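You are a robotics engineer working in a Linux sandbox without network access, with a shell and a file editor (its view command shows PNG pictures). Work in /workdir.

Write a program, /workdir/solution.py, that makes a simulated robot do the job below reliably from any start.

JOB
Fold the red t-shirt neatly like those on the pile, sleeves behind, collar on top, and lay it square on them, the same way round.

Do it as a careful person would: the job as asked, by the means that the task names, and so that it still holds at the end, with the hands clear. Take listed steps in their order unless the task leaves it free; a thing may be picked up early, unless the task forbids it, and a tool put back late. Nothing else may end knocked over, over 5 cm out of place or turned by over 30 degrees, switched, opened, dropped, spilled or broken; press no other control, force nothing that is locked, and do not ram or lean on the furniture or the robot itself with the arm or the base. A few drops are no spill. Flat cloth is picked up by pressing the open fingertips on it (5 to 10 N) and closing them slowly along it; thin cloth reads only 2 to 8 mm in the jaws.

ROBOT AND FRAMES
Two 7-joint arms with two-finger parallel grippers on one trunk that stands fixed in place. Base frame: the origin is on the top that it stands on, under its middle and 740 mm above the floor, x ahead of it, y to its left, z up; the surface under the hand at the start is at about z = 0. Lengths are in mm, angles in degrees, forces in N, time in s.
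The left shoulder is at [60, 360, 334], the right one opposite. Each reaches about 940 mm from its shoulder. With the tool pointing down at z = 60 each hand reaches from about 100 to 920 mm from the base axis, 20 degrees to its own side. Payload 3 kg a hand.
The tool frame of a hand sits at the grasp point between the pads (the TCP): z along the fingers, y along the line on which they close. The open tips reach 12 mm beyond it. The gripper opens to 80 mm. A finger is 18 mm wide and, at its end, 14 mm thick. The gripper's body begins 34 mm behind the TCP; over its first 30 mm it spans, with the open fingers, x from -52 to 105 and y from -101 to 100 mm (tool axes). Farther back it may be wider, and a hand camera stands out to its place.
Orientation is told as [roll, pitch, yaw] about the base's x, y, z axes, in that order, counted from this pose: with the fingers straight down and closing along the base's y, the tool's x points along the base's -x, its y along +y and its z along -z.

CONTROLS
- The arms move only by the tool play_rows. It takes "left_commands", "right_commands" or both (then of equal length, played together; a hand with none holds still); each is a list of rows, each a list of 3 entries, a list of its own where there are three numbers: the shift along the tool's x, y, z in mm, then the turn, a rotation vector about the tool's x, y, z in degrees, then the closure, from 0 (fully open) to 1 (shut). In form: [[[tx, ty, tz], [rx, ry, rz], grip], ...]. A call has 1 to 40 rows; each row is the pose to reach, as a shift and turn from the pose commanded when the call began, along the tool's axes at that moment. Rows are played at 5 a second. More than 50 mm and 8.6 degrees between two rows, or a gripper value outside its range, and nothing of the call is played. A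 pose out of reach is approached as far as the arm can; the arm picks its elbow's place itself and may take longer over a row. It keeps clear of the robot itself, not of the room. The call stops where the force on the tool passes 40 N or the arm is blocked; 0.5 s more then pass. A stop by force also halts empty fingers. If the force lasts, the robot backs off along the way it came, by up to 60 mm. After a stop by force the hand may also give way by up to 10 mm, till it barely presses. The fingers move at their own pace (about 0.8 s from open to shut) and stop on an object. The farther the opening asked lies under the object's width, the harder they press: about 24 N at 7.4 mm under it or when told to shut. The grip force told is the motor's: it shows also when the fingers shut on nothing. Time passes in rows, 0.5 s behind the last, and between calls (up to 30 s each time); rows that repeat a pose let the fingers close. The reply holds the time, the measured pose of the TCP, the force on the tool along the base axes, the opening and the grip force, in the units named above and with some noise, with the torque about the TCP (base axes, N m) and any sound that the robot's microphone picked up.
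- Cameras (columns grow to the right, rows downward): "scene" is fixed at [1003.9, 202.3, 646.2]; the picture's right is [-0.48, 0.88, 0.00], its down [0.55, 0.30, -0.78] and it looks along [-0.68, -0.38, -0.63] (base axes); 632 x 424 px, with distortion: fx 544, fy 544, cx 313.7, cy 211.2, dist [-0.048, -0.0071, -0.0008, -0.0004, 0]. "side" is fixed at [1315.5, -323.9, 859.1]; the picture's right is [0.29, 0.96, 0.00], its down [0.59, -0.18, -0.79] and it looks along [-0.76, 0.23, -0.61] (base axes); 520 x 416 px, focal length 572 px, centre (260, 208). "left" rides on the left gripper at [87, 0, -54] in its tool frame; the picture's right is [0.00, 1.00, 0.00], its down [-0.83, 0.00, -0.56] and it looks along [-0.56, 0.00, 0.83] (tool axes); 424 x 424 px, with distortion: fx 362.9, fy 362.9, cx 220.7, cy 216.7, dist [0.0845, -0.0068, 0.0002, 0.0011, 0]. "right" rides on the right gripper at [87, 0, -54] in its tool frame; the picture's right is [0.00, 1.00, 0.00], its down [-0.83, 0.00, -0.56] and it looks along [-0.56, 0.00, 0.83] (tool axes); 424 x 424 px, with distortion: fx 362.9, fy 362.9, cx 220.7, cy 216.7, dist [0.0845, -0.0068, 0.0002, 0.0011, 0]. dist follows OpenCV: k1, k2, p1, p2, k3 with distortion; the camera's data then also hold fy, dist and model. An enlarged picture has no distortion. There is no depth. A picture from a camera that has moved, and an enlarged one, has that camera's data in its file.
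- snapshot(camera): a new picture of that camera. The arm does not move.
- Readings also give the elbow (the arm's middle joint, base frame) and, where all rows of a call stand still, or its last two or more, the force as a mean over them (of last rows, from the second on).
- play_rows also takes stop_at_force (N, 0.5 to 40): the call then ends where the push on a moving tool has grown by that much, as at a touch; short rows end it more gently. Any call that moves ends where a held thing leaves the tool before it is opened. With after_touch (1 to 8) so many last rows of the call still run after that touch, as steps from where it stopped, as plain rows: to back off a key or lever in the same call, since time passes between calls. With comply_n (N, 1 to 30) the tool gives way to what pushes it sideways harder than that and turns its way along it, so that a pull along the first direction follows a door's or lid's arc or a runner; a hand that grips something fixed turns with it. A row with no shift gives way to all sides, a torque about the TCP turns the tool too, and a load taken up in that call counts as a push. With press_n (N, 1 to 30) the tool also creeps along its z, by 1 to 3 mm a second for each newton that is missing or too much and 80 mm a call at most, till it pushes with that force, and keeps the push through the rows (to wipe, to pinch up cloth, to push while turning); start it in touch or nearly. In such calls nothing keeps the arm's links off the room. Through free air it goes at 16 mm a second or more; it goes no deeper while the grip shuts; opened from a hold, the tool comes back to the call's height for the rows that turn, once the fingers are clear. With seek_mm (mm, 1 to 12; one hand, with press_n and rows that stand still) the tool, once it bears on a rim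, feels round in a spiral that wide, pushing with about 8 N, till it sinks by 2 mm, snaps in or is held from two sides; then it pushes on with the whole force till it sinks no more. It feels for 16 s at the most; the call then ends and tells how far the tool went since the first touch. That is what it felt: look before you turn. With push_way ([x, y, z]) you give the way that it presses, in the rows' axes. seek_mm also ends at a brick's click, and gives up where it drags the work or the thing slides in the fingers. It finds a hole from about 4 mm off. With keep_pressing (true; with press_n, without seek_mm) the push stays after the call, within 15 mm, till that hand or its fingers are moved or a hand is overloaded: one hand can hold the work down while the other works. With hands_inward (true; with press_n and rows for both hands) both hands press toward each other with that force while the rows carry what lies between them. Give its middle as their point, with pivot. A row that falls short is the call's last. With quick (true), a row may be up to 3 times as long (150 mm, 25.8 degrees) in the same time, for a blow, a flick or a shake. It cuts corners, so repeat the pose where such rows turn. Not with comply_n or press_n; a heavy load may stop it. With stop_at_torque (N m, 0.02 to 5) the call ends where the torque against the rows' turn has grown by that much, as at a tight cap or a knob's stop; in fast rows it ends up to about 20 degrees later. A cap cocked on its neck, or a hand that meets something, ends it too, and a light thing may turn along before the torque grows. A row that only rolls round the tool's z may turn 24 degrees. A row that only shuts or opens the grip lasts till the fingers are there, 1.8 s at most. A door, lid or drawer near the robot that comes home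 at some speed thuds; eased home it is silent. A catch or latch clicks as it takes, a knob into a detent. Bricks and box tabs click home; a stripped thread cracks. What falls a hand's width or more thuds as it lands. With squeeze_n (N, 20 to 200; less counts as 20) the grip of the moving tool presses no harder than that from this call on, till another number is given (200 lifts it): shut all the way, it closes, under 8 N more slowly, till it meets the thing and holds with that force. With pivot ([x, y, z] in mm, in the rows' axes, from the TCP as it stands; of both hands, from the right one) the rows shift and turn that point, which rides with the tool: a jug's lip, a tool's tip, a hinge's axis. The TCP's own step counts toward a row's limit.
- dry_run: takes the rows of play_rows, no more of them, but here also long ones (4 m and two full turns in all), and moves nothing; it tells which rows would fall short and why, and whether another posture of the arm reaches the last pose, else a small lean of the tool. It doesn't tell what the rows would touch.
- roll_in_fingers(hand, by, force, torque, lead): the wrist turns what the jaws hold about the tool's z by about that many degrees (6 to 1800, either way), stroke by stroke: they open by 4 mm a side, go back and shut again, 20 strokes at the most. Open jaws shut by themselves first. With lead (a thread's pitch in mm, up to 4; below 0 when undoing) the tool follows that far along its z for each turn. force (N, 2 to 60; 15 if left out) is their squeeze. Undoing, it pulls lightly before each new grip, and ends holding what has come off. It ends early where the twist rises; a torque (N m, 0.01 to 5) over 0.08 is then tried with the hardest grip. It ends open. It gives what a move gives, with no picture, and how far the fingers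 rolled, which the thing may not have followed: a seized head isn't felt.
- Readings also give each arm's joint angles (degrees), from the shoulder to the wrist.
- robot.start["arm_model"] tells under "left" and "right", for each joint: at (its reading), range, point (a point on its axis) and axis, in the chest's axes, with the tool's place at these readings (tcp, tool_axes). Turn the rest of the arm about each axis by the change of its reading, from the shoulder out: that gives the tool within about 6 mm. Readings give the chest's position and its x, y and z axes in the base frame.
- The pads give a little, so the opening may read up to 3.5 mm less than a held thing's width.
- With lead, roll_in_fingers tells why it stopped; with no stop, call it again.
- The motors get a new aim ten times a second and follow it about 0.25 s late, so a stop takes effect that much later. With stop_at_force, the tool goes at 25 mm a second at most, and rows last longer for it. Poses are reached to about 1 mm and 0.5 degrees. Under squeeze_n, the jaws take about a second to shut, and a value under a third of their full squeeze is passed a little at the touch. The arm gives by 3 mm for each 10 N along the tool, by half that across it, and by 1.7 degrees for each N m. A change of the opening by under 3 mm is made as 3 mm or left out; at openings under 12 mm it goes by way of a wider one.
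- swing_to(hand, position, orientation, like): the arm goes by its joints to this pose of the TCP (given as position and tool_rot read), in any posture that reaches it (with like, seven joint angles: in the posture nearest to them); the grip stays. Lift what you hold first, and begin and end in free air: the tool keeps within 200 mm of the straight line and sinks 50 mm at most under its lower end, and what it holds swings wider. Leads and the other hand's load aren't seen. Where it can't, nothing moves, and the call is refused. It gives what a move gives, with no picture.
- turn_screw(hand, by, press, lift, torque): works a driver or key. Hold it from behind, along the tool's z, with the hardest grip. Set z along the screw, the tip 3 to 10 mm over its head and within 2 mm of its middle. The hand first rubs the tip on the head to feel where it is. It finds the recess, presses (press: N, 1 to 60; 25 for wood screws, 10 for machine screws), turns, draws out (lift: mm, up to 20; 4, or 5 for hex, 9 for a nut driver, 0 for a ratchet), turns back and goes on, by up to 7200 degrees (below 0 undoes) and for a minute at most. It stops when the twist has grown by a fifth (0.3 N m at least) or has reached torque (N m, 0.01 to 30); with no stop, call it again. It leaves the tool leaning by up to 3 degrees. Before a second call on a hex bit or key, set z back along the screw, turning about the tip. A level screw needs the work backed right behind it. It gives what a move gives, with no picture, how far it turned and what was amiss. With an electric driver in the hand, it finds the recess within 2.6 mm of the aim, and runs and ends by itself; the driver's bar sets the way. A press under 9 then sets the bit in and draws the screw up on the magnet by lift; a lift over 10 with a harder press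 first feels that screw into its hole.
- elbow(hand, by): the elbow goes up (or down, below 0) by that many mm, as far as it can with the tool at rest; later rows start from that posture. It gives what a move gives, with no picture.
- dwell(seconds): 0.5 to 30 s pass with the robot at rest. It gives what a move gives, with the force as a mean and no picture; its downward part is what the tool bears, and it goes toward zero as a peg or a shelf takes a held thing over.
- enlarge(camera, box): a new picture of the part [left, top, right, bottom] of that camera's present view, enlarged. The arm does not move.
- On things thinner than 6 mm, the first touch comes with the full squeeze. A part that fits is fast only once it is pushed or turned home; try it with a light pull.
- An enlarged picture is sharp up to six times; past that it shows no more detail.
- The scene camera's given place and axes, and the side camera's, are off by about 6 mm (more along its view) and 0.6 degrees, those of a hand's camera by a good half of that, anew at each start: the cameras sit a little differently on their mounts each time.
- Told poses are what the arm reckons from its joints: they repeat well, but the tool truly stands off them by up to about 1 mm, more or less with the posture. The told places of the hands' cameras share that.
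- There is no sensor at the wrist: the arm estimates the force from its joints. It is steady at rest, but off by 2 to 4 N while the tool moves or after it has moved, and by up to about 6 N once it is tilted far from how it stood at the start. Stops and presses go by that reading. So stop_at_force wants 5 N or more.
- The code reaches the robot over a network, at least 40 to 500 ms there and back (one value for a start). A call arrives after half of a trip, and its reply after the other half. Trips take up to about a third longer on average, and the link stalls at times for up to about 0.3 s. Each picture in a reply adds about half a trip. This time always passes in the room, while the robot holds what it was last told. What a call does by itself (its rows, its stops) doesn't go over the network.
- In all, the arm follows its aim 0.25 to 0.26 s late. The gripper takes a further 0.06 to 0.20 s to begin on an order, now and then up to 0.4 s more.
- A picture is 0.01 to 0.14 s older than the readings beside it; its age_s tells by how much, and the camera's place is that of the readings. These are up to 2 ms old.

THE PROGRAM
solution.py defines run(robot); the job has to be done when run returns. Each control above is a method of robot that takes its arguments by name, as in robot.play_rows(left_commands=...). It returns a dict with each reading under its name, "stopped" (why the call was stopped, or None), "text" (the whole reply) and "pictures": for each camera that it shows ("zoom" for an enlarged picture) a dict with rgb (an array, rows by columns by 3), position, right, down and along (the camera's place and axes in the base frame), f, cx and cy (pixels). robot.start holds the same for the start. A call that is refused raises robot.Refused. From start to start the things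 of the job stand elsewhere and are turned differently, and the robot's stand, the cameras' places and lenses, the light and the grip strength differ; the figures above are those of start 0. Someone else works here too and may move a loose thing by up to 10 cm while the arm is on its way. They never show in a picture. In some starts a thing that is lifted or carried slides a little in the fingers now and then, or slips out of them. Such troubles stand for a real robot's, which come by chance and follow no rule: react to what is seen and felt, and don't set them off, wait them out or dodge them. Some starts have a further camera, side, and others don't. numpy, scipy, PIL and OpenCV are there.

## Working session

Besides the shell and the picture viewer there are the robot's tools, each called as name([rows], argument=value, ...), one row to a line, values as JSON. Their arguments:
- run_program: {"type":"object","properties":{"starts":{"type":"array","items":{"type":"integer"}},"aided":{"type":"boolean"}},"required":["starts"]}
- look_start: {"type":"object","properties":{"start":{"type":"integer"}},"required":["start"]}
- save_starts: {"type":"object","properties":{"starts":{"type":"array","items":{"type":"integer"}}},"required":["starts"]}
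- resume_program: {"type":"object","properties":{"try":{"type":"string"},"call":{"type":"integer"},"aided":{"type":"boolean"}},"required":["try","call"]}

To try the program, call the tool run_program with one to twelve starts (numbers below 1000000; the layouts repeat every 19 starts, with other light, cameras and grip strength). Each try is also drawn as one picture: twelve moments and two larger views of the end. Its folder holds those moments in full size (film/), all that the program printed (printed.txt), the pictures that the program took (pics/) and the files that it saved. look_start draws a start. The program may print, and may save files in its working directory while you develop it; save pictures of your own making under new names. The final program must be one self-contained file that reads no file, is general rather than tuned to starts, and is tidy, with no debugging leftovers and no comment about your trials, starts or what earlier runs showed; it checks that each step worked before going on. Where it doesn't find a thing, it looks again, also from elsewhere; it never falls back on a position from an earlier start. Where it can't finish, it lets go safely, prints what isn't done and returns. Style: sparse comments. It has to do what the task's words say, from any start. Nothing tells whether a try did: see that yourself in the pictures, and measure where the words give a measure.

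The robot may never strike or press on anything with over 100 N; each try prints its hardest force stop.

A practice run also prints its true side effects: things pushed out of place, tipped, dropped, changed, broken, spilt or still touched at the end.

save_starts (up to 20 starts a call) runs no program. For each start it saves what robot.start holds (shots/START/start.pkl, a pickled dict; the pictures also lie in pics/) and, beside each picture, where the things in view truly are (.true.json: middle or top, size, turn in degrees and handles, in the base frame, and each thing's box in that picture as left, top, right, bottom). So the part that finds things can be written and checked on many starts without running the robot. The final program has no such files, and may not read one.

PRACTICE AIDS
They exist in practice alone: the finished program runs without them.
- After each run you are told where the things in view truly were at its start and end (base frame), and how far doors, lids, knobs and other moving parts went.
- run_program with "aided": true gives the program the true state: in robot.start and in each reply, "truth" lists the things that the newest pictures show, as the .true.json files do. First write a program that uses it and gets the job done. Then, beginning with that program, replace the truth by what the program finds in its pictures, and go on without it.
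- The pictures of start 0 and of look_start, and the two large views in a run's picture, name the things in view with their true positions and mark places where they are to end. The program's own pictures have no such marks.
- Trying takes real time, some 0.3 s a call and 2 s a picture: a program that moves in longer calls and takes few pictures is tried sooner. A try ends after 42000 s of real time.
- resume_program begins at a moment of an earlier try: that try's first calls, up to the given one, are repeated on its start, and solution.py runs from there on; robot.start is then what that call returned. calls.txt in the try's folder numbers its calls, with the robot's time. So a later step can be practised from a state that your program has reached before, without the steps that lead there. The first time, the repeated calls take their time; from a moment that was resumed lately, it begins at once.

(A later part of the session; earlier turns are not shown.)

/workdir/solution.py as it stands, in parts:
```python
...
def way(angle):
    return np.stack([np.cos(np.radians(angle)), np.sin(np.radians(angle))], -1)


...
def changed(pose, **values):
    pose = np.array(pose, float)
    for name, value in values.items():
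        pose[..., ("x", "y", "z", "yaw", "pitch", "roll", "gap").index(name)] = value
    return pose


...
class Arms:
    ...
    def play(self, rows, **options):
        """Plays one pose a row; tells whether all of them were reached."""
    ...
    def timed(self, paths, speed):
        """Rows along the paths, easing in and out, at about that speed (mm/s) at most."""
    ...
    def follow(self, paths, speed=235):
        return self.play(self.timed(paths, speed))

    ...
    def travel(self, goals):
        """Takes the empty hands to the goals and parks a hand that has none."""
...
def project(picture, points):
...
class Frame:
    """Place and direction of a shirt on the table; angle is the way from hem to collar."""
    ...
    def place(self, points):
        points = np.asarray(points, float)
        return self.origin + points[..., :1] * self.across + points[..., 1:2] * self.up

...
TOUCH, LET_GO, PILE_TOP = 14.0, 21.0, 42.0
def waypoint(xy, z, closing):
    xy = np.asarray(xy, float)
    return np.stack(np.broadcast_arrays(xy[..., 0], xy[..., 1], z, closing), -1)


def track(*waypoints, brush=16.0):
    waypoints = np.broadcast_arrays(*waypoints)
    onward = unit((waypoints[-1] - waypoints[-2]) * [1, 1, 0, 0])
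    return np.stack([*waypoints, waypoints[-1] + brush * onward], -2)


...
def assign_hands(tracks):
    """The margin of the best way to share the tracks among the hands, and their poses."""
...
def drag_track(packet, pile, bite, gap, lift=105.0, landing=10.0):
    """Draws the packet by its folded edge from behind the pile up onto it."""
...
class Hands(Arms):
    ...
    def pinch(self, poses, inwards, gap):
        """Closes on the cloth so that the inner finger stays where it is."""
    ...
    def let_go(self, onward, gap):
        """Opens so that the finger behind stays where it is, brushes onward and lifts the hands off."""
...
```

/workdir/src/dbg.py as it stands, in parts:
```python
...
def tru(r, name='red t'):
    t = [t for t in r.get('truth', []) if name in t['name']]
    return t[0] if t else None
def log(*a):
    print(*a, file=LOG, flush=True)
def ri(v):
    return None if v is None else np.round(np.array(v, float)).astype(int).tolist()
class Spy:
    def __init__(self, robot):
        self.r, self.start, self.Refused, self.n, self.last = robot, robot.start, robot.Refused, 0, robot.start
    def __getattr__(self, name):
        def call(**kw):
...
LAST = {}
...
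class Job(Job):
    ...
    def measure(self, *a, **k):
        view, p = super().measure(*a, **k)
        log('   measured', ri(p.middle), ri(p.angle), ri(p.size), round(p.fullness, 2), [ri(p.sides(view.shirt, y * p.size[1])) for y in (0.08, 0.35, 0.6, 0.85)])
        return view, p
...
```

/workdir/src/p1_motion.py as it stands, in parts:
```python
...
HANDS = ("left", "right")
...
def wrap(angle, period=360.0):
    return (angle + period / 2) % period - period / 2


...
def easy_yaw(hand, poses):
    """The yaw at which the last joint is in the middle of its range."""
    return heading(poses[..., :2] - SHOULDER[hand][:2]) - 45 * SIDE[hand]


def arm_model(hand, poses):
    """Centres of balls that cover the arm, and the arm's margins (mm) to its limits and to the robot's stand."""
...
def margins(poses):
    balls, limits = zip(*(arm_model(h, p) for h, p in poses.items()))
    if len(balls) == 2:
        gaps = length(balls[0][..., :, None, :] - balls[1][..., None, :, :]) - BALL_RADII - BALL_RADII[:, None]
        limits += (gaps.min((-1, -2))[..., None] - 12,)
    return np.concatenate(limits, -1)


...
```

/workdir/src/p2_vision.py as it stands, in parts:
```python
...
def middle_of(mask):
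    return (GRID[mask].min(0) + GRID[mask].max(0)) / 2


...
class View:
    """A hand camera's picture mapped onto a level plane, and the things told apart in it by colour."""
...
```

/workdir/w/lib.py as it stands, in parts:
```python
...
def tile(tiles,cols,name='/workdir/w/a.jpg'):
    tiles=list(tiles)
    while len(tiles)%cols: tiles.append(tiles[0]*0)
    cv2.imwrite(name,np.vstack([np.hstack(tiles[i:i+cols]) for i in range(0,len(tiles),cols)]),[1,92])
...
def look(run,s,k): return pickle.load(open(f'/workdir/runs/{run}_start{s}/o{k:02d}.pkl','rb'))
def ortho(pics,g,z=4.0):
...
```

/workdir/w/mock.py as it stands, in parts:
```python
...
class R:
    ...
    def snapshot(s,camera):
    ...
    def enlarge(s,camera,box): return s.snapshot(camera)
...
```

View /workdir/w/a.jpg

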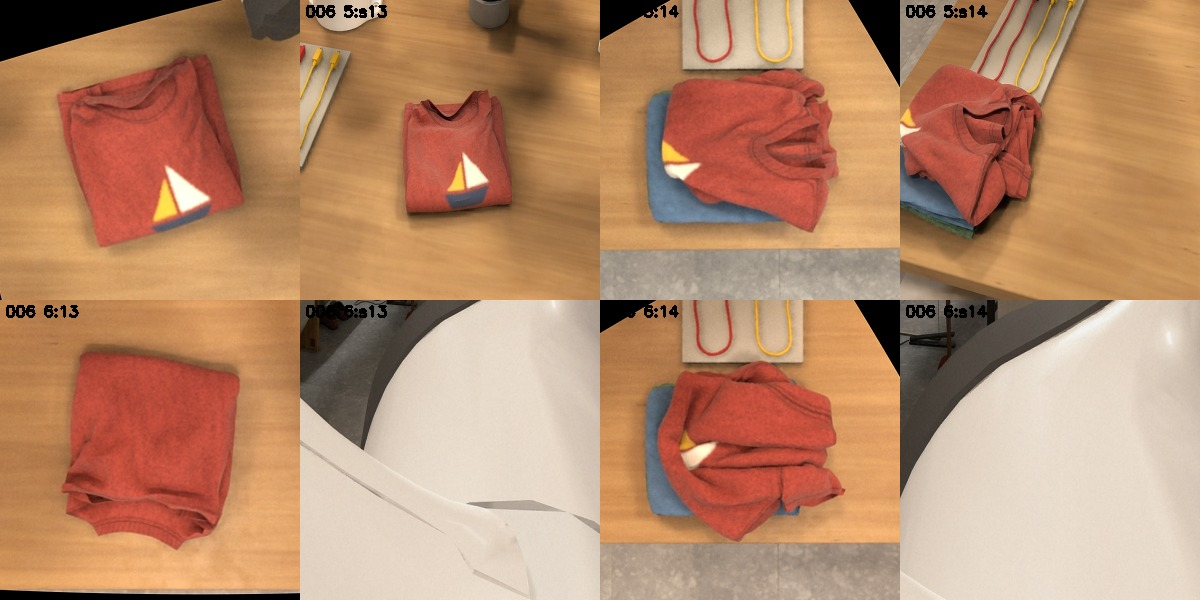

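```bash
cd /workdir; python - <<'E'
import pickle
o=pickle.load(open('runs/008_start0/o16.pkl','rb')); print(o['errors'])
E
cat > src/exp.py <<'E'

def run(robot):
    try:
        go(robot)
    except BaseException:
        log(' !! ' + traceback.format_exc())

class Box(Frame):
    def __init__(self, middle, angle, size):
        super().__init__(Frame(middle, angle).place([0, -size[1] / 2]), angle)
        self.size, self.middle = np.array(size, float), np.array(middle, float)

def go(robot):
    job = Job(robot); eyes, hands = job.eyes, job.hands
    job.robot.clock = 0
    log(os.getcwd(), list(robot.start['pictures']), os.path.exists('/workdir/runs/008_start0/o16.pkl'))
    eyes.errors = ERRORS
    packet, pile = Box((611, -172), 94, (185, 228)), Box((615, -451), 91, (177, 214))
    eyes.places = {'shirt': pile.middle, 'pile': pile.middle}
    n = [0]
    def shot():
        n[0] += 1
        r = job.robot.enlarge(camera='side', box=[0, 130, 290, 340])
        cv2.imwrite(f'd{n[0]:02d}.jpg', r['pictures']['zoom']['rgb'][:, :, ::-1])
        log('   hand', ri(hands.pose['right'][:3]), [(ri(t['centre']), t.get('yaw'), t.get('top_z')) for t in (tru(r, 'blue t'), tru(r, 'green t'), tru(r)) if t])
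    t = drag_track(packet, pile, 24, 34, 105)
    p = assign_hands([t])[1]['right']
    hands.travel({'right': changed(p[0], z=103, gap=34)})
    hands.pinch({'right': p[0]}, {'right': way(t[0, 3])}, 34)
    hands.follow({'right': p[1:3]}, 110); shot()
    for q in [*np.linspace(p[2], p[3], 4)[1:], *np.linspace(p[3], p[4], 4)[1:], *np.linspace(p[4], p[5], 3)[1:]]:
        hands.follow({'right': [q]}, 110); shot()
    cv2.imwrite('h.jpg', job.robot.snapshot(camera='right')['pictures']['right']['rgb'][:, :, ::-1])
    hands.let_go({'right': p[-1, :2] - p[-2, :2]}, 34); shot()
    job.measure(pile.angle, 480, 54)
E
python - <<'E'
import pickle
o=pickle.load(open('/workdir/runs/008_start0/o16.pkl','rb'))
open('/workdir/src/exp.py','a').write('ERRORS = {%s}\n'%', '.join(f"'{h}': np.array({v.round(3).tolist()})" for h,v in o['errors'].items()))
exec(open('/workdir/w/lib.py').read())
st=pickle.load(open('/workdir/shots/0/start.pkl','rb'))
for c in ('side','scene'): print(project(st['pictures'][c],[[720,-600,0],[520,-600,150],[720,-50,0],[520,-50,150]]).round())
E
cat src/p*.py src/dbg.py src/exp.py > solution.py; python -c "import ast;ast.parse(open('/workdir/solution.py').read())"; cat w/lib.py | head -20; cat w/mock.py
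```

```text
{'left': array([-4.48737491, -1.79482761]), 'right': array([-5.7732344 , -2.26388717])}
[[-11. 442.]
 [-28. 290.]
 [311. 362.]
 [278. 230.]]
[[-20. 270.]
 [ 47. 139.]
 [249. 419.]
 [323. 242.]]
import glob,json,sys,re,pickle
exec(''.join(open(f).read() for f in sorted(glob.glob('/workdir/src/p[0-9]*.py'))))
def loadpic(f):
    p=json.load(open(f[:-4]+'.json'))
    p={k:(np.array(v) if isinstance(v,list) else v) for k,v in p.items()}
    p['rgb']=cv2.imread(f)[:,:,::-1].copy()
    return p
def px(p,k=1): return np.round((np.asarray(p)[...,:2]-ORIGIN)[...,::-1]/CELL*k).astype(np.int32)
def tile(tiles,cols,name='/workdir/w/a.jpg'):
    tiles=list(tiles)
    while len(tiles)%cols: tiles.append(tiles[0]*0)
    cv2.imwrite(name,np.vstack([np.hstack(tiles[i:i+cols]) for i in range(0,len(tiles),cols)]),[1,92])
def crop(im,c,half,size):
    x,y=px(c); h=int(half/CELL)
    im=cv2.copyMakeBorder(im,h,h,h,h,0)
    return cv2.resize(im[y:y+2*h,x:x+2*h],(size,size),interpolation=cv2.INTER_AREA if size<2*h else cv2.INTER_CUBIC)
def look(run,s,k): return pickle.load(open(f'/workdir/runs/{run}_start{s}/o{k:02d}.pkl','rb'))
def ortho(pics,g,z=4.0):
    g=np.dstack([g,np.full(g.shape[:2],z)]); im=None
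    for p in pics:
# kinematic stand-in for the robot: catches crashes and refused rows only.  usage: mock.py START [layout]
import os,pickle,json,sys,glob,numpy as np,cv2,shutil
S=int(sys.argv[1]); d=f'/tmp/m_start{S}'; shutil.rmtree(d,ignore_errors=True); os.makedirs(d); os.chdir(d)
G={}; exec(compile(open('/workdir/solution.py').read(),'/workdir/solution.py','exec'),G)
from scipy.spatial.transform import Rotation as Ro
H={'__name__':'x'}; exec(open('/workdir/w/tplan.py').read(),H)
free=H['freemap'](np.array([0,0]),0); F=G['Frame']([245,0],0); PT=G['PATTERN']; PL=G['Frame']([618,-560],90)
fold=np.array([[-88,0],[88,0],[88,200],[52,222],[0,212],[-52,222],[-88,200]])
stages=[(0,4),(0,5),(6,6),(4,8),(0,7),F.place(PT),F.place(np.minimum(PT,[90,999])),F.place(np.clip(PT,[-90,0],[90,999])),F.place(fold)]+[F.place(fold)]*(len(sys.argv)>2)+[PL.place(fold)]
class R:
    Refused=RuntimeError
    def __init__(s):
        s.start=pickle.load(open('/workdir/shots/0/start.pkl','rb')); s.r=dict(s.start); s.k=0; s.r['pictures']={}; s.r['text']='clock'
    def play_rows(s,**kw):
        for h in('left','right'):
            rows=kw.get(h+'_commands')
            if not rows: continue
            json.dumps(kw); assert len(rows)<=40
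            P=np.array([[0,0,0]]+[r[0] for r in rows]); Q=Ro.from_rotvec([[0,0,0]]+[r[1] for r in rows],degrees=True)
            k=3 if kw.get('quick') else 1
            assert np.linalg.norm(np.diff(P,axis=0),axis=1).max()<=50*k and np.degrees((Q[:-1].inv()*Q[1:]).magnitude()).max()<=8.6*k
            R0=Ro.from_euler('xyz',s.r[h+'_tool_rot'],degrees=True).as_matrix()*[-1,1,-1]
            s.r[h+'_position']=(s.r[h+'_position']+R0@P[-1]).round(1).tolist()
            if 'press_n' in kw: s.r[h+'_position'][2]-=8
            s.r[h+'_tool_rot']=Ro.from_matrix(R0@Q[-1].as_matrix()*[-1,1,-1]).as_euler('xyz',degrees=True).tolist()
            s.r[h+'_grip_width']=max(3,80*(1-rows[-1][2])); s.r[h+'_ft_force']=[0,0,kw.get('press_n',0)]; n=len(rows)
            s.r[h+'_elbow']=G['arm_model'](h,np.array([*s.r[h+'_position'],*s.r[h+'_tool_rot'][::-1],0]))[0][0].tolist()
        s.k+=kw.get('press_n',0)==7
        s.r['clock']=round(s.r['clock']+0.7+n/5,1); return dict(s.r)
    def snapshot(s,camera):
        h=camera if camera in('left','right') else 'left'; R0=Ro.from_euler('xyz',s.r[h+'_tool_rot'],degrees=True).as_matrix()*[-1,1,-1]
        p=dict(position=s.r[h+'_position']+R0@[87,0,-54],right=R0@[0,1,0],down=R0@[-.828,0,-.561],along=R0@[-.561,0,.828],f=363.,cx=212.,cy=212.)
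        im=np.where(free[...,None],[200,150,100],[150,140,130]).astype(np.uint8)
        cv2.fillPoly(im,[H['px'](PL.place(fold))],(100,130,160))
        st=stages[min(s.k,len(stages)-1)]
        if isinstance(st,tuple):
            v=H['View'](H['look']('005',*st)['pic']); im[v.shirt]=v.rgb[v.shirt]
        else: cv2.fillPoly(im,[H['px'](st)],(170,70,60))
        if s.k>=8: cv2.circle(im,tuple(map(int,H['px'](0.6*st[:2].mean(0)+0.4*st.mean(0)))),14,(230,225,215),-1)
        v,u=np.mgrid[0:424,0:424]; d=p['along']+((u-212)/363)[...,None]*p['right']+((v-212)/363)[...,None]*p['down']
        q=((p['position'][:2]-d[...,:2]*(p['position'][2]-(50 if s.k>=len(stages)-1 else 5))/d[...,2:]-G['ORIGIN'])/2).astype(np.float32)
        p['rgb']=cv2.remap(im,q[...,1],q[...,0],1); return {'pictures':{h:p,'zoom':p}}
    def enlarge(s,camera,box): return s.snapshot(camera)
G['run'](R())
os.system("grep -v '^ #' log.txt; tail -1 log.txt")
```

```bash
cd /workdir; python - <<'E'
s=open('src/dbg.py').read()
s=s.replace("        self.r, self.start, self.Refused, self.n, self.last = robot, robot.start, robot.Refused, 0, robot.start\n","        self.r, self.start, self.Refused, self.n, self.last, self.clock = robot, robot.start, robot.Refused, 0, robot.start, 0\n        if 'left_elbow' not in self.start: self.start = robot.dwell(seconds=0.5)\n")
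open('src/dbg.py','w').write(s)
s=open('src/exp.py').read()
s=s.replace("box=[0, 130, 290, 340]","box=[0, 190, 320, 416]").replace("list(robot.start['pictures'])","list(robot.start)")
open('src/exp.py','w').write(s)
E
cat src/p*.py src/dbg.py src/exp.py > solution.py; python w/mock.py 0 | cut -c1-200
```

```text
/tmp/m_start0 ['stopped', 'text', 'clock', 'left_position', 'left_tool_rot', 'left_ft_force', 'left_ft_torque', 'left_grip_width', 'left_grip_force', 'left_joint angles', 'left_elbow', 'right_position
   hand [618, -277, 105] []
   hand [617, -316, 105] []
   hand [615, -355, 105] []
   hand [614, -394, 105] []
   hand [614, -423, 98] []
   hand [615, -453, 91] []
   hand [616, -482, 84] []
   hand [616, -517, 80] []
   hand [617, -552, 75] []
   hand [617, -568, 151] []
== look 1 shirt call27 t27
== look 2 survey call29 t31
== look 3 survey call31 t34
== look 4 survey call33 t37
== look 5 shirt call35 t40
   measured [327, -28] 53 [304, 229] 0.61 [[-42, 138], [-91, 146], [-122, 97], [-147, 20]]
   measured [327, -28] 53 [304, 229] 0.61 [[-42, 138], [-91, 146], [-122, 97], [-147, 20]]
```

resume_program(try="008_start0", call=111, aided=true)

```text
start 0: the program ran to its end; ended at 294 s after 27 calls; force stops 0; side effects: none; picture: runs/009_start0/film.png
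truly, at the start (base frame, mm): small red t-shirt middle [596.0, -58.0, 22.0], its own corners (two of the hem, then the upper outer ends) [[541.0, -66.0, 3.0], [601.0, -54.0, 2.0], [610.0, -127.0, 1.0], [586.0, 64.0, 2.0]], the middle of its top edge [650.0, -38.0, 2.0], 22% lying open; folded blue t-shirt middle [618.0, -447.0, 31.0], turned 1.0 degrees; folded green t-shirt middle [615.0, -449.0, 10.0], turned -1.0 degrees; green lead middle [395.0, 328.0, 11.0]; yellow lead middle [395.0, -388.0, 11.0]; red lead middle [395.0, -472.0, 11.0]; lead board middle [365.0, 370.0, 4.0], turned -90.0 degrees; cable board middle [365.0, -430.0, 4.0], turned -90.0 degrees; blue lead middle [395.0, 412.0, 11.0]; green plug middle [274.0, 307.0, 15.0], turned -90.0 degrees; green plug middle [274.0, 349.0, 15.0], turned -90.0 degrees; yellow plug middle [274.0, -367.0, 15.0], turned -90.0 degrees; blue plug middle [272.0, 391.0, 15.0], turned -90.0 degrees; yellow plug middle [274.0, -409.0, 15.0], turned -90.0 degrees
truly, at the end (base frame, mm): small red t-shirt middle [623.0, -461.0, 56.0], its own corners (two of the hem, then the upper outer ends) [[611.0, -382.0, 51.0], [651.0, -380.0, 51.0], [651.0, -460.0, 51.0], [646.0, -427.0, 63.0]], the middle of its top edge [645.0, -361.0, 39.0], 26% lying open; blue lead middle [395.0, 412.0, 11.0]; lead board middle [365.0, 370.0, 4.0], turned -90.0 degrees; blue plug middle [272.0, 433.0, 15.0], turned -90.0 degrees; green lead middle [395.0, 328.0, 11.0]; blue plug middle [272.0, 391.0, 15.0], turned -90.0 degrees; green plug middle [274.0, 349.0, 15.0], turned -90.0 degrees; green plug middle [274.0, 307.0, 15.0], turned -90.0 degrees; folded blue t-shirt middle [614.0, -482.0, 31.0], turned -2.0 degrees; folded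 green t-shirt middle [615.0, -459.0, 10.0], turned -2.0 degrees
```

```bash
cd /workdir; grep -v '^ #' runs/009_start0/log.txt | cut -c1-400; python - <<'E'
exec(open('/workdir/w/lib.py').read())
T=[cv2.resize(cv2.imread(f),(480,340)) for f in sorted(glob.glob('/workdir/runs/009_start0/d*.jpg'))+['/workdir/runs/009_start0/h.jpg']]
tile(T,4)
E
```

```text
/workdir/runs/009_start0 ['stopped', 'text', 'clock', 'left_position', 'left_tool_rot', 'left_ft_force', 'left_ft_torque', 'left_grip_width', 'left_grip_force', 'left_joint angles', 'left_elbow', 'right_position', 'right_tool_rot', 'right_ft_force', 'right_ft_torque', 'right_grip_width', 'right_grip_force', 'right_joint angles', 'right_elbow', 'chest position', 'chest axes', 'taken', 'truth', 'pic
   hand [618, -277, 104] [([618, -447, 31], 1.0, None), ([615, -449, 10], -1.0, None), ([619, -213, 33], None, 106.0)]
   hand [617, -316, 106] [([618, -447, 31], 1.0, None), ([615, -449, 10], -1.0, None), ([620, -253, 34], None, 107.0)]
   hand [615, -355, 106] [([618, -447, 31], 1.0, None), ([615, -449, 10], -1.0, None), ([620, -289, 35], None, 107.0)]
   hand [614, -394, 105] [([618, -447, 31], 1.0, None), ([615, -449, 10], -1.0, None), ([622, -316, 42], None, 105.0)]
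   hand [614, -423, 98] [([617, -453, 31], 1.0, None), ([615, -449, 10], -1.0, None), ([621, -340, 46], None, 99.0)]
   hand [615, -454, 91] [([616, -466, 31], -1.0, None), ([615, -453, 10], -2.0, None), ([622, -367, 48], None, 93.0)]
   hand [616, -482, 84] [([615, -481, 31], -2.0, None), ([615, -458, 10], -2.0, None), ([623, -393, 50], None, 86.0)]
   hand [616, -517, 80] [([614, -482, 31], -2.0, None), ([615, -459, 10], -2.0, None), ([623, -427, 56], None, 83.0)]
   hand [617, -552, 76] [([614, -482, 31], -2.0, None), ([615, -459, 10], -2.0, None), ([623, -460, 57], None, 84.0)]
   hand [617, -568, 152] [([614, -482, 31], -2.0, None), ([615, -459, 10], -2.0, None), ([623, -461, 56], None, 83.0)]
== look 1 shirt call27 t294 0.26 83.0 blue [614, -482, 31] -2.0
   measured [620, -457] 88 [181, 217] 0.92 [[-82, 88], [-87, 88], [-89, 88], [-89, 90]]
```

View /workdir/w/a.jpg

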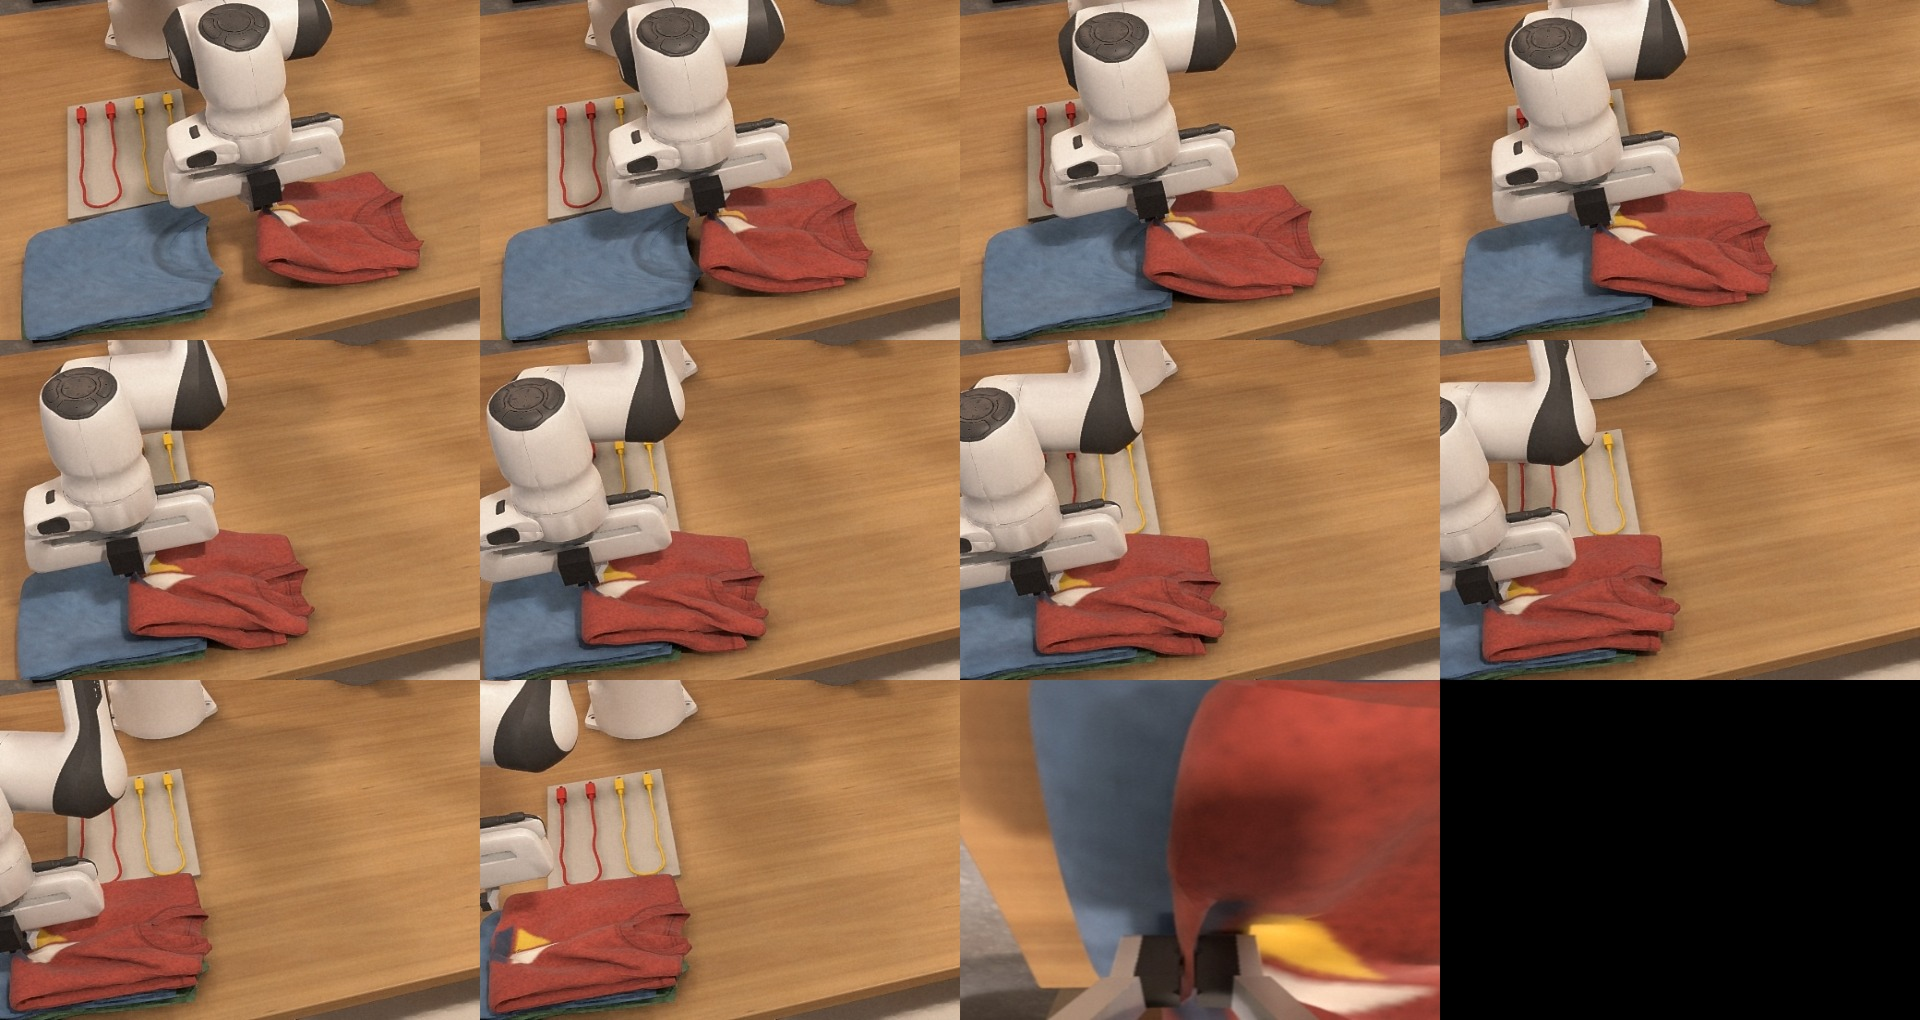

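```bash
cd /workdir
python - <<'E'
s=open('src/exp.py').read()
a=s.index("    t = drag_track"); b=s.index("ERRORS = {")
s=s[:a]+'''    k = int(os.getcwd().split('/')[-1][:3]) - 10
    profile, speed = [([(-55, 105), (0, 130), (85, 165), (135, 150)], 110),
                      ([(-55, 105), (0, 122), (85, 140), (145, 128)], 110),
                      ([(-55, 105), (0, 122), (85, 140), (145, 128)], 240),
                      ([(-55, 100), (0, 108), (85, 112), (150, 105)], 600)][k]
    top = pile.size[1] + 8
    t = track(waypoint(packet.place([0, 7]), TOUCH + 3, packet.angle), waypoint(packet.place([0, 29]), 75, packet.angle),
              *[waypoint(pile.place([0, top - d]), z, pile.angle) for d, z in profile], waypoint(pile.place([0, 10]), 75, pile.angle))
    p = assign_hands([t])[1]['right']
    hands.travel({'right': changed(p[0], z=103, gap=34)})
    hands.pinch({'right': p[0]}, {'right': way(t[0, 3])}, 34)
    if speed < 300:
        hands.follow({'right': p[1:-1]}, speed)
    else:
        hands.follow({'right': p[1:3]}, 110)
        hands.play(hands.timed({'right': p[3:-1]}, speed), quick=True)
    hands.let_go({'right': p[-1, :2] - p[-2, :2]}, 34)
    job.measure(pile.angle, 480, 54); shot()
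'''+s[b:]
s=s.replace("    log(os.getcwd(), list(robot.start), os.path.exists('/workdir/runs/008_start0/o16.pkl'))\n","")
open('src/exp.py','w').write(s)
m=open('w/mock.py').read()
m=m.replace("d=f'/tmp/m_start{S}'","d=f\"/tmp/{os.environ.get('RUN','000')}_start{S}\"")
open('w/mock.py','w').write(m)
E
head -1 runs/009_start0/log.txt | tail -c 60; cat src/p*.py src/dbg.py src/exp.py > solution.py; for r in 010 013; do RUN=$r python w/mock.py 0 | cut -c1-200 | tail -3; done
```

```text
hest axes', 'taken', 'truth', 'pictures', 'arm_model'] True
   measured [327, -28] 53 [304, 229] 0.61 [[-42, 138], [-91, 146], [-122, 97], [-147, 20]]
   hand [387, 38, 384] []
   hand [387, 38, 384] []
   measured [327, -28] 53 [304, 229] 0.61 [[-42, 138], [-91, 146], [-122, 97], [-147, 20]]
   hand [387, 38, 384] []
   hand [387, 38, 384] []
```

resume_program(try="008_start0", call=111, aided=true)

```text
start 0: the program ran to its end; ended at 284 s after 9 calls; force stops 0; side effects: none; picture: runs/010_start0/film.png
truly, at the start (base frame, mm): small red t-shirt middle [596.0, -58.0, 22.0], its own corners (two of the hem, then the upper outer ends) [[541.0, -66.0, 3.0], [601.0, -54.0, 2.0], [610.0, -127.0, 1.0], [586.0, 64.0, 2.0]], the middle of its top edge [650.0, -38.0, 2.0], 22% lying open; folded blue t-shirt middle [618.0, -447.0, 31.0], turned 1.0 degrees; folded green t-shirt middle [615.0, -449.0, 10.0], turned -1.0 degrees; green lead middle [395.0, 328.0, 11.0]; yellow lead middle [395.0, -388.0, 11.0]; red lead middle [395.0, -472.0, 11.0]; lead board middle [365.0, 370.0, 4.0], turned -90.0 degrees; cable board middle [365.0, -430.0, 4.0], turned -90.0 degrees; blue lead middle [395.0, 412.0, 11.0]; green plug middle [274.0, 307.0, 15.0],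 turned -90.0 degrees; green plug middle [274.0, 349.0, 15.0], turned -90.0 degrees; yellow plug middle [274.0, -367.0, 15.0], turned -90.0 degrees; blue plug middle [272.0, 391.0, 15.0], turned -90.0 degrees; yellow plug middle [274.0, -409.0, 15.0], turned -90.0 degrees
truly, at the end (base frame, mm): small red t-shirt middle [615.0, -452.0, 56.0], its own corners (two of the hem, then the upper outer ends) [[597.0, -375.0, 52.0], [640.0, -368.0, 53.0], [646.0, -447.0, 51.0], [636.0, -413.0, 62.0]], the middle of its top edge [619.0, -338.0, 43.0], 27% lying open; blue lead middle [395.0, 412.0, 11.0]; lead board middle [365.0, 370.0, 4.0], turned -90.0 degrees; blue plug middle [272.0, 433.0, 15.0], turned -90.0 degrees; green lead middle [395.0, 328.0, 11.0]; blue plug middle [272.0, 391.0, 15.0], turned -90.0 degrees; green plug middle [274.0, 349.0, 15.0], turned -90.0 degrees; green plug middle [274.0, 307.0, 15.0], turned -90.0 degrees; folded blue t-shirt middle [618.0, -447.0, 31.0], turned 1.0 degrees; folded green t-shirt middle [615.0, -449.0, 10.0], turned -1.0 degrees
```

resume_program(try="008_start0", call=111, aided=true)

```text
start 0: the program ran to its end; ended at 284 s after 9 calls; force stops 0; side effects: none; picture: runs/011_start0/film.png
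truly, at the start (base frame, mm): small red t-shirt middle [596.0, -58.0, 22.0], its own corners (two of the hem, then the upper outer ends) [[541.0, -66.0, 3.0], [601.0, -54.0, 2.0], [610.0, -127.0, 1.0], [586.0, 64.0, 2.0]], the middle of its top edge [650.0, -38.0, 2.0], 22% lying open; folded blue t-shirt middle [618.0, -447.0, 31.0], turned 1.0 degrees; folded green t-shirt middle [615.0, -449.0, 10.0], turned -1.0 degrees; green lead middle [395.0, 328.0, 11.0]; yellow lead middle [395.0, -388.0, 11.0]; red lead middle [395.0, -472.0, 11.0]; lead board middle [365.0, 370.0, 4.0], turned -90.0 degrees; cable board middle [365.0, -430.0, 4.0], turned -90.0 degrees; blue lead middle [395.0, 412.0, 11.0]; green plug middle [274.0, 307.0, 15.0], turned -90.0 degrees; green plug middle [274.0, 349.0, 15.0], turned -90.0 degrees; yellow plug middle [274.0, -367.0, 15.0], turned -90.0 degrees; blue plug middle [272.0, 391.0, 15.0], turned -90.0 degrees; yellow plug middle [274.0, -409.0, 15.0], turned -90.0 degrees
truly, at the end (base frame, mm): small red t-shirt middle [615.0, -452.0, 55.0], its own corners (two of the hem, then the upper outer ends) [[598.0, -376.0, 52.0], [639.0, -369.0, 52.0], [646.0, -449.0, 51.0], [636.0, -413.0, 62.0]], the middle of its top edge [620.0, -338.0, 43.0], 27% lying open; blue lead middle [395.0, 412.0, 11.0]; lead board middle [365.0, 370.0, 4.0], turned -90.0 degrees; blue plug middle [272.0, 433.0, 15.0], turned -90.0 degrees; green lead middle [395.0, 328.0, 11.0]; blue plug middle [272.0, 391.0, 15.0], turned -90.0 degrees; green plug middle [274.0, 349.0, 15.0], turned -90.0 degrees; green plug middle [274.0, 307.0, 15.0], turned -90.0 degrees; folded blue t-shirt middle [618.0, -448.0, 31.0], turned 1.0 degrees; folded green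 t-shirt middle [615.0, -449.0, 10.0], turned -1.0 degrees
```

resume_program(try="008_start0", call=111, aided=true)

```text
start 0: the program ran to its end; ended at 282 s after 9 calls; force stops 0; side effects: none; picture: runs/012_start0/film.png
truly, at the start (base frame, mm): small red t-shirt middle [596.0, -58.0, 22.0], its own corners (two of the hem, then the upper outer ends) [[541.0, -66.0, 3.0], [601.0, -54.0, 2.0], [610.0, -127.0, 1.0], [586.0, 64.0, 2.0]], the middle of its top edge [650.0, -38.0, 2.0], 22% lying open; folded blue t-shirt middle [618.0, -447.0, 31.0], turned 1.0 degrees; folded green t-shirt middle [615.0, -449.0, 10.0], turned -1.0 degrees; green lead middle [395.0, 328.0, 11.0]; yellow lead middle [395.0, -388.0, 11.0]; red lead middle [395.0, -472.0, 11.0]; lead board middle [365.0, 370.0, 4.0], turned -90.0 degrees; cable board middle [365.0, -430.0, 4.0], turned -90.0 degrees; blue lead middle [395.0, 412.0, 11.0]; green plug middle [274.0, 307.0, 15.0], turned -90.0 degrees; green plug middle [274.0, 349.0, 15.0], turned -90.0 degrees; yellow plug middle [274.0, -367.0, 15.0], turned -90.0 degrees; blue plug middle [272.0, 391.0, 15.0], turned -90.0 degrees; yellow plug middle [274.0, -409.0, 15.0], turned -90.0 degrees
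truly, at the end (base frame, mm): small red t-shirt middle [615.0, -451.0, 56.0], its own corners (two of the hem, then the upper outer ends) [[599.0, -375.0, 51.0], [641.0, -368.0, 53.0], [647.0, -447.0, 51.0], [637.0, -412.0, 62.0]], the middle of its top edge [622.0, -338.0, 43.0], 28% lying open; blue lead middle [395.0, 412.0, 11.0]; lead board middle [365.0, 370.0, 4.0], turned -90.0 degrees; blue plug middle [272.0, 433.0, 15.0], turned -90.0 degrees; green lead middle [395.0, 328.0, 11.0]; blue plug middle [272.0, 391.0, 15.0], turned -90.0 degrees; green plug middle [274.0, 349.0, 15.0], turned -90.0 degrees; green plug middle [274.0, 307.0, 15.0], turned -90.0 degrees; folded blue t-shirt middle [618.0, -448.0, 31.0], turned 1.0 degrees; folded green t-shirt middle [615.0, -449.0, 10.0], turned -1.0 degrees
```

resume_program(try="008_start0", call=111, aided=true)

```text
start 0: the program ran to its end; ended at 284 s after 10 calls; force stops 0; side effects: none; picture: runs/013_start0/film.png
truly, at the start (base frame, mm): small red t-shirt middle [596.0, -58.0, 22.0], its own corners (two of the hem, then the upper outer ends) [[541.0, -66.0, 3.0], [601.0, -54.0, 2.0], [610.0, -127.0, 1.0], [586.0, 64.0, 2.0]], the middle of its top edge [650.0, -38.0, 2.0], 22% lying open; folded blue t-shirt middle [618.0, -447.0, 31.0], turned 1.0 degrees; folded green t-shirt middle [615.0, -449.0, 10.0], turned -1.0 degrees; green lead middle [395.0, 328.0, 11.0]; yellow lead middle [395.0, -388.0, 11.0]; red lead middle [395.0, -472.0, 11.0]; lead board middle [365.0, 370.0, 4.0], turned -90.0 degrees; cable board middle [365.0, -430.0, 4.0], turned -90.0 degrees; blue lead middle [395.0, 412.0, 11.0]; green plug middle [274.0, 307.0, 15.0], turned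 -90.0 degrees; green plug middle [274.0, 349.0, 15.0], turned -90.0 degrees; yellow plug middle [274.0, -367.0, 15.0], turned -90.0 degrees; blue plug middle [272.0, 391.0, 15.0], turned -90.0 degrees; yellow plug middle [274.0, -409.0, 15.0], turned -90.0 degrees
truly, at the end (base frame, mm): small red t-shirt middle [615.0, -453.0, 55.0], its own corners (two of the hem, then the upper outer ends) [[597.0, -376.0, 51.0], [639.0, -368.0, 52.0], [645.0, -449.0, 51.0], [637.0, -415.0, 62.0]], the middle of its top edge [619.0, -341.0, 41.0], 27% lying open; blue lead middle [395.0, 412.0, 11.0]; lead board middle [365.0, 370.0, 4.0], turned -90.0 degrees; blue plug middle [272.0, 433.0, 15.0], turned -90.0 degrees; green lead middle [395.0, 328.0, 11.0]; blue plug middle [272.0, 391.0, 15.0], turned -90.0 degrees; green plug middle [274.0, 349.0, 15.0], turned -90.0 degrees; green plug middle [274.0, 307.0, 15.0], turned -90.0 degrees; folded blue t-shirt middle [618.0, -456.0, 31.0], turned 1.0 degrees; folded green t-shirt middle [615.0, -450.0, 10.0], turned -1.0 degrees
```

```bash
cd /workdir; cat > w/res.py <<'E'
# res.py FIRST LAST : top views and oblique pictures of resumed experiments
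exec(open('/workdir/w/lib.py').read())
R=[]
for n in range(int(sys.argv[1]),int(sys.argv[2])+1):
    d=glob.glob(f'/workdir/runs/{n:03d}_*')[0]; T=[]
    print(n,*[l[:150] for l in open(d+'/log.txt').read().split('\n') if l.startswith(('== look','   meas')) or '!!' in l],sep='\n  ')
    for f in sorted(glob.glob(d+'/o*.pkl')):
        o=pickle.load(open(f,'rb')); v=View(o['pic'],o['level']); c=middle_of(v.shirt)
        im=ortho([o['pic']],(np.dstack(np.mgrid[0:320,0:320])/320-.5)*320+c,o['level'])
        T.append(np.clip(im*(185/np.median(v.rgb[v.shirt][:,0])),0,255).astype(np.uint8))
    for f in sorted(glob.glob(d+'/d*.jpg')):
        im=cv2.imread(f); h,w=im.shape[:2]; T.append(cv2.resize(im[h-int(.55*w):,:int(.55*w)],(320,320)))
    cv2.putText(T[0],str(n),(5,16),0,.5,(0,0,0),2); R.append(T)
k=max(map(len,R)); tile([t for T in R for t in T+[T[0]*0]*(k-len(T))],k*max(1,5//k))
E
python w/res.py 10 13
```

```text
10
  == look 1 shirt call8 t284 0.27 80.0 blue [618, -447, 31] 1.0
     measured [610, -445] 92 [190, 227] 0.89 [[-85, 86], [-86, 90], [-92, 93], [-93, 93]]
11
  == look 1 shirt call8 t284 0.27 79.0 blue [618, -448, 31] 1.0
     measured [610, -445] 92 [191, 227] 0.89 [[-84, 86], [-86, 91], [-92, 93], [-93, 95]]
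12
  == look 1 shirt call8 t282 0.28 80.0 blue [618, -448, 31] 1.0
     measured [611, -444] 92 [191, 227] 0.89 [[-84, 88], [-86, 90], [-90, 94], [-95, 94]]
13
  == look 1 shirt call9 t284 0.27 78.0 blue [618, -456, 31] 1.0
     measured [611, -447] 92 [191, 225] 0.89 [[-83, 87], [-86, 90], [-92, 92], [-94, 95]]
```

View /workdir/w/a.jpg

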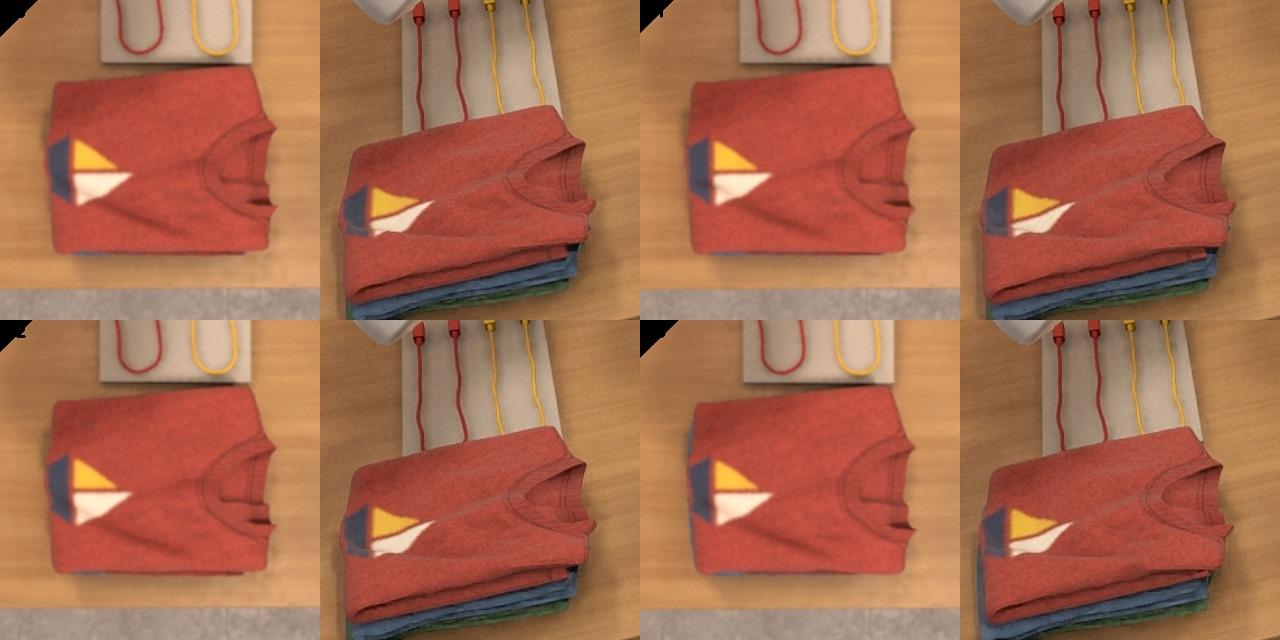

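```bash
cd /workdir
python - <<'E'
exec(open('/workdir/w/lib.py').read())
for s,n in ((2,89),(7,103),(9,93),(3,101),(10,124),(0,94)):
    d=f'/workdir/runs/008_start{s}'
    print(s,[l for l in open(d+'/log.txt') if l.startswith(f' #{n} ')][0][60:520])
    for l in open(d+'/full.jsonl'):
        r=json.loads(l)
        if r['n'] in (n-1,n):
            P={h:np.array([*r[h+'_position'],*r[h+'_tool_rot'][::-1],0]) for h in HANDS}
            for h in HANDS:
                P[h][3]=easy_yaw(h,P[h])+wrap(P[h][3]-easy_yaw(h,P[h]))
                print('  ',r['n'],h[0],P[h][:6].round().astype(int),'q',np.round(r[h+'_joint angles']).astype(int),'elb',r[h+'_elbow'],arm_model(h,P[h])[0][0].round())
            print('    room',margins(P)[-1].round())
o=look('008',0,17); print({k:v for k,v in o['truth'].items()}); print([t for t in o['all'] if 'blue t' in t['name']])
E
```

```text
2 3, -286] z36.0 w3.7 F2 !!['left hand out of reach, approached as far as the arm can: row 32 (row 32: the arm would meet the other arm; short by 34.0 mm and 0.0 degrees)', 'the right wrist leant on something, up to 7 N']

   88 l [574 -74  70  45   0   0] q [ 74  51 -40  95  41  49  62] elb [189.0, 100.1, 483.0] [268. 185. 515.]
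   88 r [ 379 -267   70   45    0    0] q [-38   7  46 166 -28  10  -9] elb [170.1, -369.9, 641.0] [ 159. -331.  644.]
    room 89.0
   89 l [ 516 -122   50   30    0    0] q [ 58  44 -12  99  14  39  68] elb [221.8, 135.2, 506.1] [249. 160. 510.]
   89 r [ 293 -286   36   30   22    0] q [-22  10  36 166 -25  29   8] elb [189.9, -362.0, 634.1] [ 177. -319.  636.]
    room 46.0
7  -103] z41.3 w29.9 F2 !!['left hand out of reach, approached as far as the arm can: row 3 (row 3: the arm would meet the other arm; short by 8.0 mm and 0.0 degrees)']

   102 l [252  28 100 -98  -8   0] q [ 28   3  34 162  19  10 -55] elb [114.0, 280.0, 646.1] [108. 277. 646.]
   102 r [ 236 -102  101   82  -10    0] q [ 50  -5  18 172  56   5 -70] elb [73.0, -304.9, 656.0] [  86. -319.  657.]
    room 31.0
   103 l [251  30  50 -98  -8   0] q [ 37  15  21 161   6   0 -47] elb [166.2, 243.2, 619.9] [134. 224. 622.]
   103 r [ 234 -103   41   82  -10    0] q [ -40  -31  117  162  105   29 -104] elb [-43.0, -178.0, 585.1] [ 121. -226.  626.]
    room 33.0
9 , 7] z211.1 w2.4 F-2 !!['left hand out of reach, approached as far as the arm can: row 5 (row 5: the arm would meet the other arm; short by 23.0 mm and 0.0 degrees)']

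   92 l [296  13  19  -5   0   0] q [ 33  24  16 148 -35  11  77] elb [217.0, 232.0, 590.0] [170. 198. 595.]
   92 r [579 -12  17 175   0   0] q [-112  -50  145  105   44   39 -168] elb [211.9, -114.0, 484.9] [ 286. -208.  514.]
    room 57.0
   93 l [297  29 188  -5   0   0] q [ 17 -12  39 154  13  36  40] elb [41.0, 311.0, 655.9] [ 77. 337. 659.]
   93 r [580   7 211 175   0   0] q [-101  -33  130  105   30   57 -158] elb [162.9, -158.9, 570.0] [ 221. -246.  594.]
    room 49.0
3  -2] z76.0 w3.2 F-0 !!['left hand out of reach, approached as far as the arm can: row 5 (row 5: the arm would meet the other arm; short by 11.0 mm and 0.0 degrees)']

   100 l [418 186  20 -50  -8   0] q [ 142  -36 -134  147  -89   19   39] elb [280.9, 456.9, 553.9] [232. 270. 597.]
   100 r [497  82  24 130  -8   0] q [  57   42  -13  108   30   33 -108] elb [222.0, -143.1, 517.1] [ 253. -174.  521.]
    room 28.0
   101 l [380 107  80 -50  -8   0] q [ 140  -30 -116  151  -75   24   41] elb [253.0, 427.2, 589.1] [164. 277. 632.]
   101 r [463  -2  76 130  -8   0] q [  56   25  -14  128   28   30 -112] elb [192.8, -200.2, 586.0] [ 217. -228.  588.]
    room 35.0
10 0, -302] z32.8 w4.0 F1 

   123 l [ 327   84   20 -149   -8    0] q [  36   20   10  154   25   10 -128] elb [199.0, 239.0, 603.9] [188. 229. 604.]
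   123 r [162   3  22  40  -8   0] q [ 56  22   6 150 -81   5 103] elb [159.9, -194.9, 597.8] [ 119. -184.  603.]
    room 50.0
   124 l [ 502 -194   33 -148   -7    0] q [  46   53    6   84    4   45 -102] elb [264.2, 138.9, 460.9] [254. 130. 462.]
   124 r [ 350 -302   33   32   11    0] q [ 29  11 -15 166  -1  14 -17] elb [191.1, -312.0, 628.9] [ 195. -332.  630.]
    room 28.0
0 05, -106] z109.6 w30.3 F-2 

   93 l [239  32  34 -91 -10   0] q [ 37  19  25 162  20  -8 -50] elb [177.9, 226.0, 607.9] [132. 203. 611.]
   93 r [ 251 -106   34   89    2    0] q [ 30  13  13 164 -44   7  -4] elb [182.0, -269.0, 623.1] [ 148. -244.  626.]
    room 27.0
   94 l [194  32 110 -91 -10   0] q [ 29  -4  47 167  42   8 -56] elb [62.0, 289.0, 653.1] [ 84. 300. 654.]
   94 r [ 205 -106  110   89    2    0] q [ 32 -13  35 173  19  21 -40] elb [28.0, -324.0, 657.0] [  68. -346.  660.]
    room 27.0
{'name': 'small red t-shirt', 'centre': [623.0, -461.0, 56.0], 'corners': [[711.0, -362.0, 63.0], [535.0, -357.0, 52.0], [534.0, -547.0, 56.0], [704.0, -557.0, 60.0]], 'top_z': 83.0, 'own_corners': [[612.0, -381.0, 51.0], [655.0, -381.0, 50.0], [651.0, -461.0, 51.0], [648.0, -428.0, 63.0]], 'lies_open': 0.26, 'neck': [641.0, -358.0, 46.0]}
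[{'name': 'folded blue t-shirt', 'centre': [618.0, -468.0, 31.0], 'size': [189.0, 229.0, 21.0], 'yaw': 0.0, 'tilt': 0, 'foot_top_z': [21.0, 42.0]}]
```

```bash
cd /workdir; grep -h -o "the [a-z ]* leant on[^']*" runs/00[5-8]*/log.txt | sort | uniq -c; grep -l "leant" runs/00[5-8]*/log.txt; grep -h "dry\|fall short\|would" runs/006_start11/log.txt | cut -c1-700 | head -3; grep -h swing_to runs/00[6-8]*/log.txt | cut -c1-200 | head -5; python - <<'E'
exec(open('/workdir/w/lib.py').read())
for s in range(12):
    d=f'/workdir/runs/008_start{s}'
    tags={int(l.split()[0][1:]):l.split()[1] for l in open(d+'/log.txt') if l.startswith(' #')}
    st={h:False for h in HANDS}; out=[]
    for l in open(d+'/full.jsonl'):
        r=json.loads(l)
        for h in HANDS:
            q=r[h+'_joint angles']; b=abs(q[2])>75
            if b!=st[h]: out.append(f"{h[0]}{'+' if b else '-'}{r['n']}{tags[r['n']][:3]}"+(f"({q[0]:.0f},{q[1]:.0f},{q[2]:.0f})" if b else '')); st[h]=b
    print(s,*out)
print([ (j['range']) for j in pickle.load(open('/workdir/shots/0/start.pkl','rb'))['arm_model']['left']['joints']] if 'joints' in pickle.load(open('/workdir/shots/0/start.pkl','rb'))['arm_model']['left'] else pickle.load(open('/workdir/shots/0/start.pkl','rb'))['arm_model']['left']['range'])
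E
```

```text
      1 the right wrist leant on something, up to 7 N
runs/008_start2/log.txt
 #9 go swing_to[26, -350, 659] R30 t18.1 r[430, -501] z259.9 w80.0 F1 
 #35 travel swing_to[27, -348, 659] R216 t103.3 r[430, -500] z260.2 w0.0 F0 
 #36 travel swing_to[25, 350, 659] R223 t106.8 l[429, 500] z259.7 w0.0 F-0 
 #33 travel swing_to[26, 350, 659] R209 t100.5 l[430, 500] z260.0 w0.0 F-2 
 #34 travel swing_to[27, -349, 659] R215 t103.3 r[430, -500] z259.4 w0.0 F-0 
0
1
2 l+71tra(109,-7,-81) r+71tra(-15,-11,96) l-76car r-76car
3 l+96tra(132,-14,-118) l-111tra
4
5 l+65let(-102,13,115) l-77ris
6
7 l+58tra(-15,24,109) l-74tra r+103pin(-40,-31,117) r-104let
8
9 r+79car(-0,53,77) r-81car r+85tra(-141,39,121) r-104car
10 l+59tra(91,49,-115) l-68tra r+74car(-103,-25,128) r-76ris
11 l+58pin(-70,-39,126) l-62car l+64car(-62,-50,133) l-79ris r+140tra(-40,-30,95)
[[-164.0, 164.0], [-99.0, 99.0], [-164.0, 164.0], [6.0, 174.0], [-164.0, 164.0], [-33.0, 179.0], [-209.0, 119.0]]
```

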